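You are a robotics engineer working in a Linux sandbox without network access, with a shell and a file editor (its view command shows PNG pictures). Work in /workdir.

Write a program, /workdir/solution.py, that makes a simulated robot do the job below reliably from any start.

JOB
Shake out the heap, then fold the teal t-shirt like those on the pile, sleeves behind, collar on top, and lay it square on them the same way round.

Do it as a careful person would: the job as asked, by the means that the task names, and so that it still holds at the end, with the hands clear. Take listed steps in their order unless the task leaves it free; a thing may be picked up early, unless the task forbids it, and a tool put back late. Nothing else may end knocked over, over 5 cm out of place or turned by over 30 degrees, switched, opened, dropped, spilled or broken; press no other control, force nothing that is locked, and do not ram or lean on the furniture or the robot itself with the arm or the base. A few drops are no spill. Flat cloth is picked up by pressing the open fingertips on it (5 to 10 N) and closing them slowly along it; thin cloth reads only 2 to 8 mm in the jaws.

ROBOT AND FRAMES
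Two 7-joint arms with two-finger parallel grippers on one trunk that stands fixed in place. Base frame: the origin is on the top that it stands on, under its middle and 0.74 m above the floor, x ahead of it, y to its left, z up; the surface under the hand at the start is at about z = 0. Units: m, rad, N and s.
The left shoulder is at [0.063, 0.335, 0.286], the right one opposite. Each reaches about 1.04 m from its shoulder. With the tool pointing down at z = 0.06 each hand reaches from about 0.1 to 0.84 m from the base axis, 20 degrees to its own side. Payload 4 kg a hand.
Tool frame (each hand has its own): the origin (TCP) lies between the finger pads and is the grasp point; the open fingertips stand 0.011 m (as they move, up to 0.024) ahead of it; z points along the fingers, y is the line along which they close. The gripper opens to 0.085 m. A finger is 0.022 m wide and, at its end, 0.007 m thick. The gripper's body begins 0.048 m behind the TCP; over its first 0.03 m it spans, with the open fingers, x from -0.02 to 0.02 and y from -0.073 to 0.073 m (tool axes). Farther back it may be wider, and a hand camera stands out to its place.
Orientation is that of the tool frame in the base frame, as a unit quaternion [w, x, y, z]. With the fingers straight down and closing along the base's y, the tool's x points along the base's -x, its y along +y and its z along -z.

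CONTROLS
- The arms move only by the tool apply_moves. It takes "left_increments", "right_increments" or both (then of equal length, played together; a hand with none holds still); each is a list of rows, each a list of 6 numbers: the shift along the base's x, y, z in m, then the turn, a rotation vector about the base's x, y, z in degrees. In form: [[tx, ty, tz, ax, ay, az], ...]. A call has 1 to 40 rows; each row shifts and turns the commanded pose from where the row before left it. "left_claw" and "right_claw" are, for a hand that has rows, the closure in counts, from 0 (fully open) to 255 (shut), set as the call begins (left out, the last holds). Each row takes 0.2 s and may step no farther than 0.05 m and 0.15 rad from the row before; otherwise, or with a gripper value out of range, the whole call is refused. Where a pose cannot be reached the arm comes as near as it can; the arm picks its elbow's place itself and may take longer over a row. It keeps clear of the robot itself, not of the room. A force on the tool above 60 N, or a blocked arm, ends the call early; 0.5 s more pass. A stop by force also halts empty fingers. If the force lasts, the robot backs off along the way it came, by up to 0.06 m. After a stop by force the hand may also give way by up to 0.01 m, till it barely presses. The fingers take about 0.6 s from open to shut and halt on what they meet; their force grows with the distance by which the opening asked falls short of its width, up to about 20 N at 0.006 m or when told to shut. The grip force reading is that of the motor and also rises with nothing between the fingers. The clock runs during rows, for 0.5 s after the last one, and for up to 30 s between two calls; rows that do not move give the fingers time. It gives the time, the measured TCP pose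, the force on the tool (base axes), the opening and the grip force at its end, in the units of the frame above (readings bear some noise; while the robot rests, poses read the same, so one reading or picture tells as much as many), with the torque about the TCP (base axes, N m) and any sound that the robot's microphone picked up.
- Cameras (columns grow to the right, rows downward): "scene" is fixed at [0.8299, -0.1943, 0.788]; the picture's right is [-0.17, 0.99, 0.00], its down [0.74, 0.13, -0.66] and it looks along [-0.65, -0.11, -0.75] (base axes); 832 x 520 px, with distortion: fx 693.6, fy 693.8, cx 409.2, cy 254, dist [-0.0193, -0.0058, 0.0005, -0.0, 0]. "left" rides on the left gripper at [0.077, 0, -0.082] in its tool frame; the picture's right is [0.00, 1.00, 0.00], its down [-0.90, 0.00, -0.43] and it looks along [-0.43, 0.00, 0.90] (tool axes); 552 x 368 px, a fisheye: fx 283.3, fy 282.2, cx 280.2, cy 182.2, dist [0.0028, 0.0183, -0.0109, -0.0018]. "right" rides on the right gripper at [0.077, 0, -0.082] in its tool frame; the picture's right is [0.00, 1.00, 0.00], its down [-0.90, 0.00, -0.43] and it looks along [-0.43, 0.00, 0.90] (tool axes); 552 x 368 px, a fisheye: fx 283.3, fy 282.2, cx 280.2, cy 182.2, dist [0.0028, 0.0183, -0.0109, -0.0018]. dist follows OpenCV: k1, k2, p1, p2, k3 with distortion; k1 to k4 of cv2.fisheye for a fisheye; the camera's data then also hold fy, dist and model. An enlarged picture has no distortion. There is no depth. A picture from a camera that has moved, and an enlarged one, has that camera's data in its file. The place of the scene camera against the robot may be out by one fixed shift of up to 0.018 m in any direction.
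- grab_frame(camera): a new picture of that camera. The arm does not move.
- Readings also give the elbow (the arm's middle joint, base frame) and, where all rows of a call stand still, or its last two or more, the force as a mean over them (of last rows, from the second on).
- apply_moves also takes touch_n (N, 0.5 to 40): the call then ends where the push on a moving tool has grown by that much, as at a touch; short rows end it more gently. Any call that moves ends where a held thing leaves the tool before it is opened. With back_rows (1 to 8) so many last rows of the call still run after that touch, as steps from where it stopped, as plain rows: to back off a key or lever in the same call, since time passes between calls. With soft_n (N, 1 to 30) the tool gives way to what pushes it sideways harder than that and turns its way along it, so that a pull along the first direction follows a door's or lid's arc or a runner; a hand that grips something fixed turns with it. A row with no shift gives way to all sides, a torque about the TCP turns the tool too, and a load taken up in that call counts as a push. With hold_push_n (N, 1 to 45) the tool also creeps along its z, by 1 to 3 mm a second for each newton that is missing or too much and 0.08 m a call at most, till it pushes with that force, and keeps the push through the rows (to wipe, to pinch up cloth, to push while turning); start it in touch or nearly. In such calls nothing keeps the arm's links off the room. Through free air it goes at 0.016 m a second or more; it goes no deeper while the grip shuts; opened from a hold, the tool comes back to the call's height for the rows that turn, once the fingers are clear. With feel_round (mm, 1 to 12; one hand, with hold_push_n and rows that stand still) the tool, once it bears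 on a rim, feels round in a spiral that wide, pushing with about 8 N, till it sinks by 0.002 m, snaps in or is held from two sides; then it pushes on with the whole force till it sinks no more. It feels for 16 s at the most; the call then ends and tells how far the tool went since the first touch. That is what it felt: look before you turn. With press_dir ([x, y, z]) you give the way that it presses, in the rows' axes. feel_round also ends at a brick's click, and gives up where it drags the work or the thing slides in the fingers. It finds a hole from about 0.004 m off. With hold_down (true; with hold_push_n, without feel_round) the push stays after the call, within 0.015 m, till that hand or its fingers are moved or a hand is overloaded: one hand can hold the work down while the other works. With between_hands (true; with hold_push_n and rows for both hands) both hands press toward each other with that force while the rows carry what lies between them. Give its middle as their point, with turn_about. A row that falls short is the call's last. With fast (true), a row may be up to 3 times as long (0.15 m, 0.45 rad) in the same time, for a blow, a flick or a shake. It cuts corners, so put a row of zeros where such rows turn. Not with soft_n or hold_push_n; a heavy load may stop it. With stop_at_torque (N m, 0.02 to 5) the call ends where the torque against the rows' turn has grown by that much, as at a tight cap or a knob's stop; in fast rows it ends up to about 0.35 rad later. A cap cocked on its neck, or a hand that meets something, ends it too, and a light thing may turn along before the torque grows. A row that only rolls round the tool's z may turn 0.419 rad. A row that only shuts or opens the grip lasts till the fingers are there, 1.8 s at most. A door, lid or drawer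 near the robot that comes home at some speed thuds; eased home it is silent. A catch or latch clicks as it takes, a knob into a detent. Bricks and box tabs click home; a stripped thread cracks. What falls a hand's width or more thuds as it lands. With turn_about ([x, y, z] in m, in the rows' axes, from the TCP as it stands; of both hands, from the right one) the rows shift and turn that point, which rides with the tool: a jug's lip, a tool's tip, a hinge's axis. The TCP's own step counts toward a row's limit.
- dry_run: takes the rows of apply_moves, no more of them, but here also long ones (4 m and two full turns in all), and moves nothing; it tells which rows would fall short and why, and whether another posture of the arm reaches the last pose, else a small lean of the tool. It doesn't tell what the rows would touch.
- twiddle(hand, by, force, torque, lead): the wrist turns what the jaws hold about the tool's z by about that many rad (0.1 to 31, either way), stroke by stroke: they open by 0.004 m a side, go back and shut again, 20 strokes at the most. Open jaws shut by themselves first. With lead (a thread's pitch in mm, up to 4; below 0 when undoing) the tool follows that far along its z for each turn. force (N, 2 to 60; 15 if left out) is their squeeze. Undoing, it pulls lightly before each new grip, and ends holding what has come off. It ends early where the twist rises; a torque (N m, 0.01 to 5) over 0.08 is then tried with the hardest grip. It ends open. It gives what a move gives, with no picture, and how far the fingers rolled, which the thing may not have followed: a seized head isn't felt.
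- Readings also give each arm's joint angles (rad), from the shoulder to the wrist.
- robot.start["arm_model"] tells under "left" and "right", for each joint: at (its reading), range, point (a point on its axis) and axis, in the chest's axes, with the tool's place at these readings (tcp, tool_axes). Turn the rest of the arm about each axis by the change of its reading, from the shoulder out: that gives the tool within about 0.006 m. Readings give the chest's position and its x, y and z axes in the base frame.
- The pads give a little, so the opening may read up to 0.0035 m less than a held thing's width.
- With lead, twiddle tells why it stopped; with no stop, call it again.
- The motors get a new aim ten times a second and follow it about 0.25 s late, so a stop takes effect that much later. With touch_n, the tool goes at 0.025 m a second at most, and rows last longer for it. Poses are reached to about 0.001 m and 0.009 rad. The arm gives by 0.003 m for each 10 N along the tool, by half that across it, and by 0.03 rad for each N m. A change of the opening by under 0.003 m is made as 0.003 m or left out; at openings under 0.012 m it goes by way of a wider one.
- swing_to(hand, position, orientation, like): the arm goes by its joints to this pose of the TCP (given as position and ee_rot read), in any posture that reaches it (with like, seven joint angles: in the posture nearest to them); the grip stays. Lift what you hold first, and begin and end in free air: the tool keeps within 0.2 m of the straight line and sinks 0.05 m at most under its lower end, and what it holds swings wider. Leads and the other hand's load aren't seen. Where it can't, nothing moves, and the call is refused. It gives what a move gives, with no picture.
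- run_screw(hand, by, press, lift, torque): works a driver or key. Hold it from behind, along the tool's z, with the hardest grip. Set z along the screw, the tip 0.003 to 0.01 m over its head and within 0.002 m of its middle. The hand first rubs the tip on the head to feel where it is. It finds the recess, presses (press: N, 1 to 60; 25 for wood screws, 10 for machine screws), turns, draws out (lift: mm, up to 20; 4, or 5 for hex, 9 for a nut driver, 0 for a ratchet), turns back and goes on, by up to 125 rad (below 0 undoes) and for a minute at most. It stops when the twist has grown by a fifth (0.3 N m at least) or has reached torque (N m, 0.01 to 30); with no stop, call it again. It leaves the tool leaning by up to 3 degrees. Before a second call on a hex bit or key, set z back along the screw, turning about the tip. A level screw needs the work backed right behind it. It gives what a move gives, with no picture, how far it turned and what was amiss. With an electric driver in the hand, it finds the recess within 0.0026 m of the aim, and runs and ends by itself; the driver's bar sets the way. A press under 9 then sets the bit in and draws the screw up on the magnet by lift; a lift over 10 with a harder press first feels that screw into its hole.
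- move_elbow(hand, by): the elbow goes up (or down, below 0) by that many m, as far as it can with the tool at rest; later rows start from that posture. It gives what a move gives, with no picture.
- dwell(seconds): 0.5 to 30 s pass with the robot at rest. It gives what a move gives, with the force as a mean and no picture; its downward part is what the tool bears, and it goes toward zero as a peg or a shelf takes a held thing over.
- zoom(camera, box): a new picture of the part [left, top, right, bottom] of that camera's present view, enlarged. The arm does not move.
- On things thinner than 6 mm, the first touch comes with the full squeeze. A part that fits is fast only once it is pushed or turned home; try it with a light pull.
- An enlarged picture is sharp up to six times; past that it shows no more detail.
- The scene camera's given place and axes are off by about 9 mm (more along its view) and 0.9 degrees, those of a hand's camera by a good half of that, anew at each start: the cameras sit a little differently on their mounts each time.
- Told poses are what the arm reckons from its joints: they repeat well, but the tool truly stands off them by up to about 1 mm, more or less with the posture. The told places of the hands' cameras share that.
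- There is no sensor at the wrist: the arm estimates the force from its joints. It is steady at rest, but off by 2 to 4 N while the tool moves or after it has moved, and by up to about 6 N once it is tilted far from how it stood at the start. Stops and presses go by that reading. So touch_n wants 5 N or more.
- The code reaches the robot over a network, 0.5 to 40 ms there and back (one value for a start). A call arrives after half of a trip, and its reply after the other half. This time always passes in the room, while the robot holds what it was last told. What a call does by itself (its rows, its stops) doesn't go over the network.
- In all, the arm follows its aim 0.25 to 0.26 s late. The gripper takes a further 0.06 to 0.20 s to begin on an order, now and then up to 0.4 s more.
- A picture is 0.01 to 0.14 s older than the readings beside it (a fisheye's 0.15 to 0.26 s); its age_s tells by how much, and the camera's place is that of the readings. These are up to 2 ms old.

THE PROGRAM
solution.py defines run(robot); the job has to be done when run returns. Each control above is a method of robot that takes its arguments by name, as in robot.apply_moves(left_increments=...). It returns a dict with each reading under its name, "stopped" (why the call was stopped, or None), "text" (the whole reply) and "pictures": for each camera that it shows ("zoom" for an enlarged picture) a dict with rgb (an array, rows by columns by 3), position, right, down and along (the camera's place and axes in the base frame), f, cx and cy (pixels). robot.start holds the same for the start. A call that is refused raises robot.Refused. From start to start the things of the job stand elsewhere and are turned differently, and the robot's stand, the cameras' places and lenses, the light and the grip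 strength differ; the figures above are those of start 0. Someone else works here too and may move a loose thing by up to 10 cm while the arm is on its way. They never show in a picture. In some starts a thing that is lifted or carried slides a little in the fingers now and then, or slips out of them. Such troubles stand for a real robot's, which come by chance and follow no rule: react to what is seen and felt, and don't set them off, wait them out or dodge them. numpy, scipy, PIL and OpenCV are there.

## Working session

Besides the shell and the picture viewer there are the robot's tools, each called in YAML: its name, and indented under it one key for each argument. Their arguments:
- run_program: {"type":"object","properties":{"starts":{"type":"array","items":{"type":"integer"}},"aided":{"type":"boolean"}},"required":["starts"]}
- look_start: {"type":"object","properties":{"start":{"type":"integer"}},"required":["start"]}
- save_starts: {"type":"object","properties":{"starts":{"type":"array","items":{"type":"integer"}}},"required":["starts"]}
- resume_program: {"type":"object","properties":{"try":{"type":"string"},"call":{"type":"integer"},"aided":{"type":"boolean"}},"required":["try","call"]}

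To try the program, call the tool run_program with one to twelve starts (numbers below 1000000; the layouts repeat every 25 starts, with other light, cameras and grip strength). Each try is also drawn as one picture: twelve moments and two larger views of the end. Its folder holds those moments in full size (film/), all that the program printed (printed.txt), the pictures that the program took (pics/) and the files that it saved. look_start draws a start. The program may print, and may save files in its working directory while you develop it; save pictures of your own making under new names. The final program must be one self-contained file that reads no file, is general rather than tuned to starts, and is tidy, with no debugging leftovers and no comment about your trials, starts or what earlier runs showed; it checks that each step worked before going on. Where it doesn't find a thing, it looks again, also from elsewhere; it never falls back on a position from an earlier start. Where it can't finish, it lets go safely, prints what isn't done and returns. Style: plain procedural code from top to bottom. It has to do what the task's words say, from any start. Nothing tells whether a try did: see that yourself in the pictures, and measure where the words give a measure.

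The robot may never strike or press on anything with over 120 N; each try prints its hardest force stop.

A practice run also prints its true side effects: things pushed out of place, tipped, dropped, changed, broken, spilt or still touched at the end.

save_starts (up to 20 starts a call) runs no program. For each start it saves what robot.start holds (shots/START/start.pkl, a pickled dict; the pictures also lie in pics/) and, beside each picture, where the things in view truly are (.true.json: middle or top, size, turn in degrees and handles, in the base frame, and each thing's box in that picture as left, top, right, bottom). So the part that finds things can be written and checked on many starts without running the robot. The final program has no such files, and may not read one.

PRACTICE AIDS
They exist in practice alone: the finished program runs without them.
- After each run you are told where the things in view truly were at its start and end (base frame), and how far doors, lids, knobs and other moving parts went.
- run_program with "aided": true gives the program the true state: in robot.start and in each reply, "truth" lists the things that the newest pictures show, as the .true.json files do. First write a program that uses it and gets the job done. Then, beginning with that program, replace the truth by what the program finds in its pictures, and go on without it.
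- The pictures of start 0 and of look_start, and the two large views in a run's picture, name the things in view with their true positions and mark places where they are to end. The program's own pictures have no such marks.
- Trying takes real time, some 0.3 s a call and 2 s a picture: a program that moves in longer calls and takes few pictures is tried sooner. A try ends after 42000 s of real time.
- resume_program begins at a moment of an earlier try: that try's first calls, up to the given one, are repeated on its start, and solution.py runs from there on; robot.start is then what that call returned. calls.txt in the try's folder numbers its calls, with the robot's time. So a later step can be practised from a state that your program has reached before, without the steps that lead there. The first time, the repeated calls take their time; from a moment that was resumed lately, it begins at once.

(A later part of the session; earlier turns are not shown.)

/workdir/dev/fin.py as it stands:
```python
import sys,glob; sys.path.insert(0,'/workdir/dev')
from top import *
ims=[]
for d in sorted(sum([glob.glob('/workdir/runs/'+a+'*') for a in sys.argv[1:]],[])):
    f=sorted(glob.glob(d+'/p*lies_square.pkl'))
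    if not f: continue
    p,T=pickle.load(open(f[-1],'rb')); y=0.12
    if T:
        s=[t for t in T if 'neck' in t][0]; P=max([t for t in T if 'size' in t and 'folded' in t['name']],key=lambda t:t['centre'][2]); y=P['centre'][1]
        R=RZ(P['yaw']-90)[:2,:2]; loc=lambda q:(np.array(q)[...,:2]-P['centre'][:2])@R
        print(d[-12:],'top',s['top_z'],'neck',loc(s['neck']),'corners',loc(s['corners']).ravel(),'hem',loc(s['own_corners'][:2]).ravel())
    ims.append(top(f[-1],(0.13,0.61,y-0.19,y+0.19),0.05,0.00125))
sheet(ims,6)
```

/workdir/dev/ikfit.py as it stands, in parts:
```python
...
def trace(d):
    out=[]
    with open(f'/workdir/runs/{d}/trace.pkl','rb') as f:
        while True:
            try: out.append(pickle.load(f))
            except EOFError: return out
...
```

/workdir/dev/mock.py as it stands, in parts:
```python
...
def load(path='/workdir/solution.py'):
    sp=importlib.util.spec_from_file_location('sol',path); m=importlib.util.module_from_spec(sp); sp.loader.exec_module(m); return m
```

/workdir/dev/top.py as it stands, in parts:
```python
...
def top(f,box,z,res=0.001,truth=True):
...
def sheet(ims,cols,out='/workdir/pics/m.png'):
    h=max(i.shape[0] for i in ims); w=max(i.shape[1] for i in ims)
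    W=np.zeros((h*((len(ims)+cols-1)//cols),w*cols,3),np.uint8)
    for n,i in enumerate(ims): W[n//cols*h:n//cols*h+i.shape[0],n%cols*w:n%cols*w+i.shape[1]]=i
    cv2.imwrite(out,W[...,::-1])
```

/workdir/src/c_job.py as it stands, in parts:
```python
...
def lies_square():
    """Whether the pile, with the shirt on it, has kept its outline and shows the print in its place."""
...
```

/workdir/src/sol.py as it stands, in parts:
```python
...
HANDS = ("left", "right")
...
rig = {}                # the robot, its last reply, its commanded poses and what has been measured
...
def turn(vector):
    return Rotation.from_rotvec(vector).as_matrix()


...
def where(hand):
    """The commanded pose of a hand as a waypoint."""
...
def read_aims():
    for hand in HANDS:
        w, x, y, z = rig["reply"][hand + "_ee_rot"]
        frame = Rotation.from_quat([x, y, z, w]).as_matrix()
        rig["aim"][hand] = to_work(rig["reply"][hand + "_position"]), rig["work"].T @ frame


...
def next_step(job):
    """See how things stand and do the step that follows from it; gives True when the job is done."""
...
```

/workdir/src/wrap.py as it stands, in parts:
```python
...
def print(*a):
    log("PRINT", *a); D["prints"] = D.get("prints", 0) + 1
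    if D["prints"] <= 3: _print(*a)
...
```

View /workdir/pics/m.png

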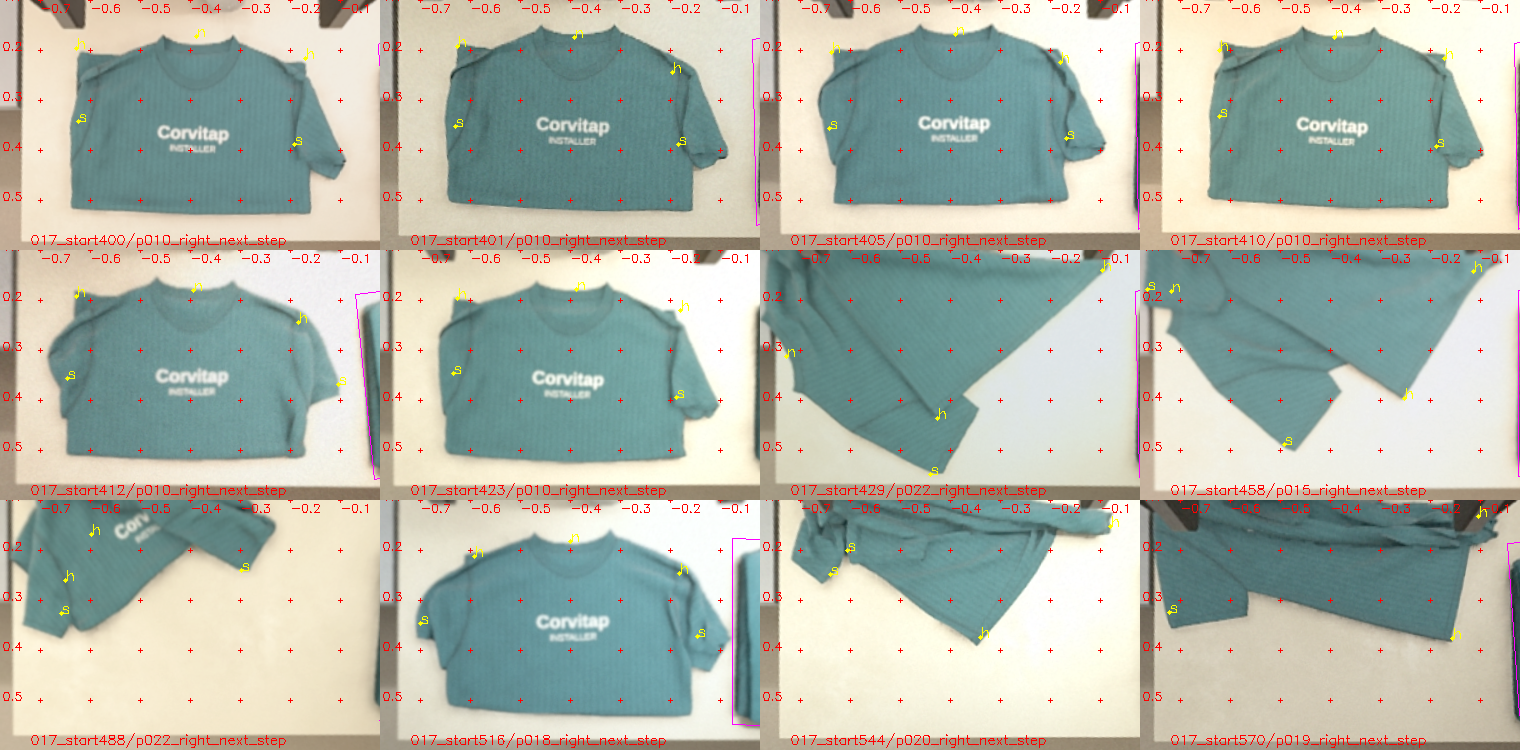

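```bash
cd /workdir && cat > dev/leans.py <<'E'
import sys,glob,pickle; sys.path[:0]=['/workdir/src','/workdir/dev']
from sol import *
np.set_printoptions(precision=3,suppress=True,linewidth=200)
d='/workdir/runs/'+sys.argv[1]; lo,hi=int(sys.argv[2]),int(sys.argv[3]); ev=int(sys.argv[4]) if len(sys.argv)>4 else 4
p,T=pickle.load(open(sorted(glob.glob(d+'/p*next_step.pkl'))[0],'rb'))
rig.update(work=np.eye(3),origin=np.zeros(3)); rig.update(p.get('rig',{})); rig['aim']={}
f=open(d+'/trace.pkl','rb'); n=0
while n<hi:
    name,k,r=pickle.load(f); n+=1
    if n>=lo and name=='apply_moves':
        N=len(k.get('left_increments') or k.get('right_increments'))
        for i in range(N):
            for h in HANDS:
                if h+'_increments' in k:
                    row=np.reshape(k[h+'_increments'][i],(2,3))@rig['work']; a,b=rig['aim'][h]; rig['aim'][h]=a+row[0],turn(np.radians(row[1]))@b
            if N>1 and (N-1-i)%ev==0:
                print(n,i,*[f"| {where(h)[:3]} yaw {where(h)[3]:4.0f} toX {np.degrees(np.arcsin(rig['aim'][h][1][0,2])):3.0f} toY {np.degrees(np.arcsin(rig['aim'][h][1][1,2])):3.0f}" for h in HANDS])
    if 'left_position' in r: rig['reply']=r; read_aims()
E
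grep -E "fold_in_half|fold_onto" runs/017_start400/log.txt | cut -c1-50 | tr '\n' ';' | cut -c1-1500; echo;  grep -E "fold_in_half<|fold_onto_pile<" runs/023_start618/log.txt | cut -c1-50 | tr '\n' ';'
```

```text
[1085s t=110.1 c56]  pinch<fold_in_half | l [ 0.24;[1092s t=114.0 c58]  pinch<fold_in_half | l [ 0.23;[1108s t=114.9 c59]  pinch<fold_in_half | l [ 0.23;[1133s t=116.1 c60]  pinch<fold_in_half | l [ 0.23;[1159s t=117.4 c61]  pinch<fold_in_half | l [ 0.23;[1275s t=123.0 c62]  pinch<fold_in_half | l [ 0.24;[1357s t=127.9 c64]  fold_in_half<next_step | l [ ;[1365s t=128.6 c65]  set_jaws<fold_in_half | l [ 0;[1408s t=131.9 c66]  fold_in_half<next_step | l [ ;[1469s t=135.1 c67]  fold_in_half<next_step | l [ ;[1511s t=137.5 c69]  let_go<fold_in_half | l [ 0.2;[1520s t=149.0 c76]  pinch<fold_onto_pile | l [ 0.;[1526s t=151.7 c78]  pinch<fold_onto_pile | l [ 0.;[1548s t=152.8 c79]  pinch<fold_onto_pile | l [ 0.;[1577s t=154.0 c80]  pinch<fold_onto_pile | l [ 0.;[1608s t=155.3 c81]  pinch<fold_onto_pile | l [ 0.;[1640s t=156.4 c82]  pinch<fold_onto_pile | l [ 0.;[1794s t=161.9 c83]  pinch<fold_onto_pile | l [ 0.;[1948s t=168.2 c85]  fold_onto_pile<next_step | l ;[1978s t=169.7 c86]  set_jaws<fold_onto_pile | l [;[2040s t=172.3 c87]  fold_onto_pile<next_step | l ;[2147s t=175.5 c88]  fold_onto_pile<next_step | l ;[2209s t=177.6 c89]  set_jaws<fold_onto_pile | l [;[2248s t=179.5 c90]  fold_onto_pile<next_step | l ;[2283s t=181.3 c92]  let_go<fold_onto_pile | l [0.;

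[1961s t=155.0 c77]  fold_in_half<next_step | l [ ;[2028s t=160.5 c81]  fold_in_half<next_step | l [ ;[2080s t=163.7 c84]  fold_in_half<next_step | l [ ;[2487s t=192.1 c100]  fold_onto_pile<next_step | l;[2526s t=195.7 c103]  fold_onto_pile<next_step | l;[2570s t=198.9 c105]  fold_onto_pile<next_step | l;[2606s t=201.7 c108]  fold_onto_pile<next_step | l;
```

```bash
cd /workdir && python3 dev/leans.py 017_start400 64 67 6; python3 dev/leans.py 017_start400 85 90 7; echo; python3 dev/leans.py 023_start618 77 84 6; python3 dev/leans.py 023_start618 93 108 7; sed -n '/next_step call/,$p' runs/023_start618/log.txt | grep -v "^   p" | cut -c1-215 | head -32
```

```text
64 1 | [ 0.24  -0.143  0.09 ] yaw  -21 toX   2 toY   1 | [ 0.506 -0.438  0.09 ] yaw  -77 toX   1 toY   1
64 7 | [ 0.271 -0.153  0.405] yaw  -56 toX  17 toY  -3 | [ 0.403 -0.499  0.406] yaw  -84 toX  13 toY   9
64 13 | [ 0.212 -0.162  0.624] yaw  -90 toX  16 toY -26 | [ 0.212 -0.559  0.624] yaw  -90 toX  26 toY -17
66 0 | [ 0.229 -0.162  0.61 ] yaw  -90 toX  17 toY -25 | [ 0.229 -0.56   0.61 ] yaw  -90 toX  27 toY -13
66 6 | [ 0.422 -0.176  0.48 ] yaw  -90 toX  24 toY -22 | [ 0.422 -0.574  0.48 ] yaw  -90 toX  25 toY  18
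66 12 | [ 0.576 -0.191  0.328] yaw  -90 toX  24 toY -22 | [ 0.576 -0.589  0.328] yaw  -90 toX  24 toY  22
67 0 | [ 0.562 -0.191  0.313] yaw  -92 toX  23 toY -22 | [ 0.563 -0.59   0.314] yaw  -89 toX  23 toY  21
67 6 | [ 0.397 -0.191  0.148] yaw -106 toX   6 toY -10 | [ 0.398 -0.59   0.149] yaw  -75 toX   6 toY  10
67 12 | [ 0.242 -0.191  0.005] yaw -113 toX  -0 toY  -1 | [ 0.243 -0.59   0.006] yaw  -67 toX  -0 toY   1
85 6 | [ 0.494 -0.29   0.308] yaw   -1 toX  13 toY -17 | [ 0.242 -0.283  0.308] yaw   19 toX   1 toY   1
85 13 | [ 0.499 -0.136  0.521] yaw   -0 toX  18 toY -21 | [ 0.248 -0.134  0.521] yaw   20 toX   7 toY   6
85 20 | [0.514 0.178 0.517] yaw    2 toX   9 toY  -9 | [0.263 0.17  0.516] yaw   23 toX   5 toY  14
87 2 | [0.517 0.121 0.452] yaw    2 toX   5 toY  -6 | [0.265 0.111 0.452] yaw   22 toX   3 toY   8
87 9 | [ 0.524 -0.058  0.329] yaw    2 toX   1 toY  -1 | [ 0.272 -0.068  0.329] yaw   22 toX   1 toY   2
88 5 | [0.518 0.075 0.195] yaw    2 toX   1 toY  -0 | [0.267 0.065 0.196] yaw   12 toX  -0 toY   0
88 12 | [0.511 0.247 0.047] yaw    2 toX   2 toY   0 | [0.26  0.236 0.048] yaw    2 toX  -4 toY   0
90 2 | [0.511 0.281 0.068] yaw    2 toX   2 toY  -2 | [0.26  0.273 0.068] yaw    2 toX  -6 toY   2

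77 0 | [ 0.484 -0.271  0.03 ] yaw  125 toX  -0 toY   0 | [ 0.132 -0.078  0.03 ] yaw   -0 toX  -4 toY  -0
77 6 | [ 0.466 -0.2    0.337] yaw  115 toX  -7 toY   6 | [0.215 0.053 0.336] yaw  -26 toX   5 toY   6
77 12 | [ 0.428 -0.197  0.614] yaw   95 toX -17 toY  26 | [0.385 0.18  0.612] yaw  -79 toX  43 toY   2
77 18 | [ 0.21  -0.106  0.653] yaw   90 toX -46 toY  23 | [0.212 0.297 0.652] yaw  -90 toX  56 toY   5
81 0 | [ 0.228 -0.107  0.64 ] yaw   90 toX -44 toY  23 | [0.228 0.296 0.64 ] yaw  -90 toX  56 toY   5
81 6 | [ 0.424 -0.121  0.507] yaw   90 toX -14 toY  23 | [0.424 0.282 0.507] yaw  -90 toX  48 toY  -3
81 12 | [ 0.579 -0.136  0.353] yaw   90 toX   9 toY  23 | [0.58  0.267 0.353] yaw  -90 toX  45 toY  -5
84 0 | [ 0.566 -0.136  0.34 ] yaw   91 toX   8 toY  22 | [0.566 0.268 0.341] yaw  -91 toX  43 toY  -6
84 6 | [ 0.405 -0.136  0.179] yaw  105 toX   1 toY   9 | [0.405 0.268 0.18 ] yaw -105 toX  15 toY  -6
84 12 | [ 0.25  -0.136  0.046] yaw  113 toX  -1 toY  -4 | [0.249 0.268 0.046] yaw -113 toX   0 toY  -0
93 2 | [ 0.503 -0.058  0.015] yaw    0 toX  -0 toY   0 | [ 0.255 -0.057  0.014] yaw    0 toX   0 toY  -0
94 2 | [ 0.503 -0.057 -0.005] yaw    0 toX  -0 toY   0 | [ 0.255 -0.057 -0.004] yaw   -0 toX   0 toY   0
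100 1 | [ 0.503 -0.04   0.07 ] yaw   -0 toX  -0 toY   1 | [ 0.256 -0.04   0.071] yaw   -7 toX   1 toY   0
100 8 | [ 0.503 -0.035  0.382] yaw   -0 toX   2 toY  13 | [ 0.256 -0.034  0.383] yaw  -20 toX   4 toY   1
100 15 | [0.524 0.097 0.513] yaw    0 toX   7 toY  45 | [0.277 0.096 0.514] yaw  -20 toX  10 toY   5
103 2 | [0.523 0.154 0.45 ] yaw    0 toX   7 toY  47 | [0.276 0.153 0.45 ] yaw  -19 toX   6 toY   3
103 9 | [0.522 0.333 0.327] yaw    1 toX   7 toY  70 | [0.275 0.332 0.327] yaw  -19 toX   3 toY   4
105 5 | [0.523 0.202 0.194] yaw    1 toX   5 toY  36 | [0.276 0.2   0.195] yaw   -9 toX   1 toY   1
105 12 | [0.524 0.033 0.049] yaw    1 toX   2 toY   3 | [0.277 0.031 0.049] yaw    0 toX   0 toY  -0
108 2 | [ 0.524 -0.005  0.065] yaw    0 toX   1 toY   1 | [ 0.278 -0.006  0.067] yaw    0 toX   0 toY   0
  -> find_pile {'middle': [0.3775, 0.1379], 'yaw': -0.0002, 'length': 0.3451, 'width': 0.2759, 'top': 0.0343, 'print': [[0.396, 0.1053], [0.3973, 0.1802]], 'slant': 89.0137, 'near': -0.004}
  -> find_shoulders {'left': [0.4843, -0.2814, -55.7065], 'right': [0.1307, -0.088, 0.0001]}
[1669s t=135.9 c69]  pinch<fold_in_half | l [ 0.485 -0.283  0.155] F[ 1  0 -2] g40.1/0 q[ 0.2 -0.7 -1.9  1.8 -0.8  1.2 -0.1] | r [ 0.131 -0.088  0.154] F[0 0 1] g40.5/0 q[ 0.3 -0.1 -2.4  2.4 -0.1  0.7 -0.3]
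[1705s t=138.9 c70] swing_to swing<swing_to_point | l [ 0.485 -0.283  0.155] F[ 1  0 -2] g40.1/0 q[ 0.2 -0.7 -1.9  1.8 -0.8  1.2 -0.1] | r [ 0.131 -0.088  0.154] F[1 0 0] g40.5/0 q[ 0.9 -0.4 -1.6  2.4 -0.5  0.8  0.2
[1720s t=140.1 c71]  pinch<fold_in_half | l [ 0.485 -0.283  0.036] F[ 0  0 -2] g40.1/0 q[ 0.  -0.9 -2.1  2.  -1.   0.9  0.1] | r [ 0.132 -0.088  0.035] F[1 1 1] g40.5/0 q[ 0.3 -0.7 -2.2  2.4 -1.1  0.6  0.8]
[1733s t=141.0 c72]  pinch<fold_in_half | l [ 0.486 -0.283  0.024] F[-1  1  7] g40.1/1 q[ 0.  -0.9 -2.1  2.  -1.   0.9  0.1] | r [ 0.133 -0.089  0.025] F[ 1  0 11] g41.2/2 q[ 0.3 -0.7 -2.2  2.4 -1.1  0.6  0.8]
[1754s t=142.2 c73]  pinch<fold_in_half | l [ 0.485 -0.282  0.026] F[ 1 -2  8] g25.3/2 q[ 0.  -0.9 -2.1  2.  -1.   0.9  0.1] | r [ 0.134 -0.089  0.026] F[ 1  1 13] g26.8/1 q[ 0.3 -0.7 -2.2  2.4 -1.1  0.6  0.8]
[1779s t=143.8 c74]  pinch<fold_in_half | l [ 0.484 -0.282  0.026] F[ 0 -1  6] g12.7/1 q[ 0.  -0.9 -2.1  2.  -1.   0.9  0.1] | r [ 0.134 -0.089  0.026] F[ 2  3 12] g12.7/2 q[ 0.3 -0.7 -2.2  2.5 -1.1  0.6  0.8]
[1877s t=149.3 c75]  pinch<fold_in_half | l [ 0.484 -0.282  0.026] F[ 0 -1  8] g4.7/5 q[ 0.  -0.9 -2.1  2.  -1.   0.9  0.2] | r [ 0.134 -0.088  0.027] F[ 0  2 11] g3.2/8 q[ 0.3 -0.7 -2.2  2.4 -1.1  0.6  0.8]
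[1889s t=150.0 c76]  set_jaws<pinch | l [ 0.484 -0.282  0.026] F[ 0 -1  8] g4.7/5 q[ 0.  -0.9 -2.1  2.  -1.   0.9  0.2] | r [ 0.134 -0.088  0.027] F[ 1  1 11] g3.2/8 q[ 0.3 -0.7 -2.2  2.4 -1.1  0.6  0.8]
[1961s t=155.0 c77]  fold_in_half<next_step | l [ 0.228 -0.116  0.665] F[-5 -2 -3] g2.9/37 q[-0.4 -0.6 -1.7  0.5 -0.2  1.6  0.5] | r [0.191 0.295 0.663] F[ 1  0 -1] g2.9/6 q[ 1.  -0.8 -1.1  0.4 -0.7  1.8 -2.3]
[1979s t=156.6 c80]  set_jaws<fold_in_half | l [ 0.228 -0.116  0.663] F[-4 -1 -2] g2.9/36 q[-0.4 -0.6 -1.7  0.5 -0.2  1.6  0.5] | r [0.191 0.295 0.662] F[ 2  0 -1] g2.9/6 q[ 1.  -0.8 -1.1  0.4 -0.7  1.8 -2.3]
[2028s t=160.5 c81]  fold_in_half<next_step | l [ 0.576 -0.145  0.376] F[-3 -2  0] g2.5/37 q[ 0.2 -0.5 -2.   1.3 -0.7  1.2  0.2] | r [0.562 0.27  0.371] F[ 1  0 -1] g2.9/6 q[ 0.3 -1.1 -1.4  0.4 -1.   1.4 -2.1]
[2080s t=163.7 c84]  fold_in_half<next_step | l [ 0.25  -0.134  0.07 ] F[-2 -2 -1] g2.5/37 q[-0.6 -1.1 -2.2  1.3 -0.8  1.3  0.4] | r [0.249 0.268 0.07 ] F[1 1 1] g2.9/6 q[ 0.7 -1.3 -1.7  1.3 -1.2  1.5 -2.2]
[2117s t=165.8 c87]  set_jaws<let_go | l [ 0.25  -0.134  0.07 ] F[ 0 -1 -2] g35.5/0 q[-0.6 -1.1 -2.2  1.3 -0.8  1.3  0.4] | r [0.25  0.268 0.069] F[0 0 1] g34.8/0 q[ 0.7 -1.3 -1.7  1.3 -1.2  1.5 -2.2]
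[2131s t=166.9 c88]  let_go<fold_in_half | l [ 0.254 -0.135  0.174] F[ 0  0 -2] g35.5/0 q[-0.5 -1.  -2.   1.2 -0.7  1.4  0.3] | r [0.25  0.268 0.175] F[1 0 0] g34.8/0 q[ 0.7 -1.1 -1.7  1.2 -1.1  1.7 -2.3]
[2133s t=170.7 c89]  look_down<next_step | l [ 0.681 -0.437  0.323] F[ 0 -1 -3] g85.1/0 q[ 0.9 -0.4 -1.8  1.6 -0.4  1.5 -0.1] | r [ 0.335 -0.099  0.483] F[0 0 0] g85.1/0 q[ 0.3 -0.3 -1.9  1.2 -0.3  1.6  0. ]
[2134s t=171.7 c90] dwell look_down<next_step | l [ 0.681 -0.437  0.323] F[-1 -1 -3] g85.1/0 q[ 0.9 -0.4 -1.8  1.6 -0.4  1.5 -0.1] | r [ 0.335 -0.099  0.483] F[1 0 0] g85.1/0 q[ 0.3 -0.3 -1.9  1.2 -0.3  1.6  0. ]
  -> find_pile None
  -> find_overhang {'fold': [0.5045, 0.0769], 'yaw': -1.0679, 'length': 0.3271, 'skew': 0}
BLIND
[2137s t=175.2 c92]  pinch<fold_onto_pile | l [ 0.503 -0.058  0.157] F[ 0  0 -1] g60.0/0 q[-0.4 -1.  -2.5  0.9 -0.5  1.4  1.7] | r [ 0.254 -0.057  0.156] F[1 1 1] g60.0/0 q[ 0.4 -0.5 -2.1  2.  -0.5  0.9  0.2]
[2157s t=177.1 c93]  pinch<fold_onto_pile | l [ 0.503 -0.058  0.038] F[-2  0  0] g60.0/0 q[-0.4 -1.1 -2.5  1.1 -0.6  1.2  1.8] | r [ 0.255 -0.057  0.038] F[1 1 0] g60.0/0 q[ 0.1 -0.7 -2.4  2.1 -0.8  0.6  0.5]
[2179s t=178.2 c94]  pinch<fold_onto_pile | l [ 0.503 -0.057  0.023] F[0 0 5] g60.4/1 q[-0.4 -1.1 -2.5  1.1 -0.6  1.1  1.8] | r [ 0.256 -0.057  0.023] F[ 1 -2 10] g60.8/2 q[ 0.1 -0.7 -2.4  2.1 -0.9  0.6  0.5]
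[2206s t=179.4 c95]  pinch<fold_onto_pile | l [ 0.503 -0.057  0.025] F[-1  1  6] g44.5/1 q[-0.4 -1.1 -2.5  1.1 -0.6  1.2  1.8] | r [ 0.256 -0.057  0.026] F[ 0  0 11] g44.8/2 q[ 0.1 -0.7 -2.4  2.1 -0.9  0.6  0.5]
[2233s t=180.7 c96]  pinch<fold_onto_pile | l [ 0.503 -0.057  0.027] F[-1 -1  5] g30.0/2 q[-0.4 -1.1 -2.5  1.1 -0.6  1.1  1.8] | r [ 0.256 -0.057  0.028] F[0 1 9] g28.3/2 q[ 0.1 -0.7 -2.4  2.1 -0.9  0.6  0.5]
[2263s t=181.9 c97]  pinch<fold_onto_pile | l [ 0.503 -0.057  0.028] F[0 0 5] g14.1/2 q[-0.4 -1.1 -2.5  1.1 -0.6  1.1  1.8] | r [ 0.256 -0.056  0.028] F[-1  0  8] g15.2/3 q[ 0.1 -0.7 -2.4  2.1 -0.9  0.6  0.5]
[2413s t=187.4 c98]  pinch<fold_onto_pile | l [ 0.503 -0.057  0.028] F[-2 -2  4] g5.5/8 q[-0.4 -1.1 -2.5  1.1 -0.6  1.1  1.8] | r [ 0.256 -0.056  0.029] F[-1 -1  8] g7.6/12 q[ 0.1 -0.7 -2.4  2.1 -0.9  0.6  0.5]
[2432s t=188.1 c99]  set_jaws<pinch | l [ 0.503 -0.057  0.028] F[-2 -2  4] g5.5/7 q[-0.4 -1.1 -2.5  1.1 -0.6  1.1  1.8] | r [ 0.256 -0.056  0.029] F[-1 -1  8] g7.6/12 q[ 0.1 -0.7 -2.4  2.1 -0.9  0.6  0.5]
[2487s t=192.1 c100]  fold_onto_pile<next_step | l [0.521 0.079 0.527] F[-2 -1  0] g5.1/5 q[-0.5 -0.7 -2.5  0.5 -0.6  1.3  1.6] | r [0.272 0.093 0.534] F[1 0 0] g6.8/9 q[ 0.5 -0.4 -1.9  0.8 -0.6  2.  -0.7]
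[2496s t=192.8 c102]  set_jaws<fold_onto_pile | l [0.521 0.079 0.527] F[-2 -1  0] g5.1/5 q[-0.5 -0.7 -2.5  0.5 -0.6  1.3  1.6] | r [0.272 0.093 0.534] F[1 0 0] g6.8/9 q[ 0.5 -0.4 -1.9  0.8 -0.6  2.  -0.7]
[2526s t=195.7 c103]  fold_onto_pile<next_step | l [0.519 0.311 0.334] F[-1 -3  2] g4.7/4 q[-0.6 -1.2 -2.6  0.4 -0.9  0.3  1.9] | r [0.273 0.33  0.351] F[ 1  1 -1] g6.8/9 q[ 0.4 -0.9 -2.1  0.4 -0.9  1.9 -1.1]
```

```bash
cd /workdir && python3 - <<'E'
import sys,glob; sys.path.insert(0,'/workdir/dev')
from top import *
ims=[]
for s in (602,618,652,627,603,656):
    d=f'/workdir/runs/023_start{s}'
    ims.append(top(sorted(glob.glob(d+'/p*next_step.pkl'))[1],(0.13,0.42,-0.25,0.12),0.02,0.0008))
    ims.append(top(sorted(glob.glob(d+'/p*lies_square.pkl'))[0],(0.13,0.42,-0.06,0.31),0.06,0.0008))
sheet(ims,4)
E
cp pics/m.png pics/m1.png; python3 dev/fin.py 017
```

```text
017_start400 top 0.074 neck [-0.17   0.005] corners [ 0.179 -0.124  0.174  0.139 -0.149  0.134 -0.157 -0.125] hem [-0.123 -0.007 -0.105  0.055]
017_start401 top 0.076 neck [-0.173  0.005] corners [ 0.159 -0.151  0.178  0.125 -0.145  0.143 -0.155 -0.142] hem [-0.13  -0.031 -0.106  0.083]
017_start405 top 0.08 neck [-0.175  0.006] corners [ 0.158 -0.138  0.176  0.12  -0.152  0.136 -0.161 -0.127] hem [-0.126 -0.009 -0.115  0.062]
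017_start410 top 0.076 neck [-0.173  0.002] corners [ 0.174 -0.121  0.172  0.143 -0.148  0.136 -0.156 -0.132] hem [-0.123 -0.012 -0.13   0.049]
017_start412 top 0.081 neck [-0.167 -0.001] corners [ 0.165 -0.136  0.179  0.118 -0.15   0.135 -0.156 -0.134] hem [-0.147 -0.02  -0.106  0.059]
017_start423 top 0.074 neck [-0.175 -0.005] corners [ 0.176 -0.135  0.167  0.134 -0.15   0.134 -0.159 -0.146] hem [-0.112 -0.009 -0.13   0.049]
017_start516 top 0.081 neck [-0.168 -0.01 ] corners [ 0.171 -0.135  0.177  0.127 -0.156  0.132 -0.167 -0.141] hem [-0.121 -0.026 -0.101  0.063]
```

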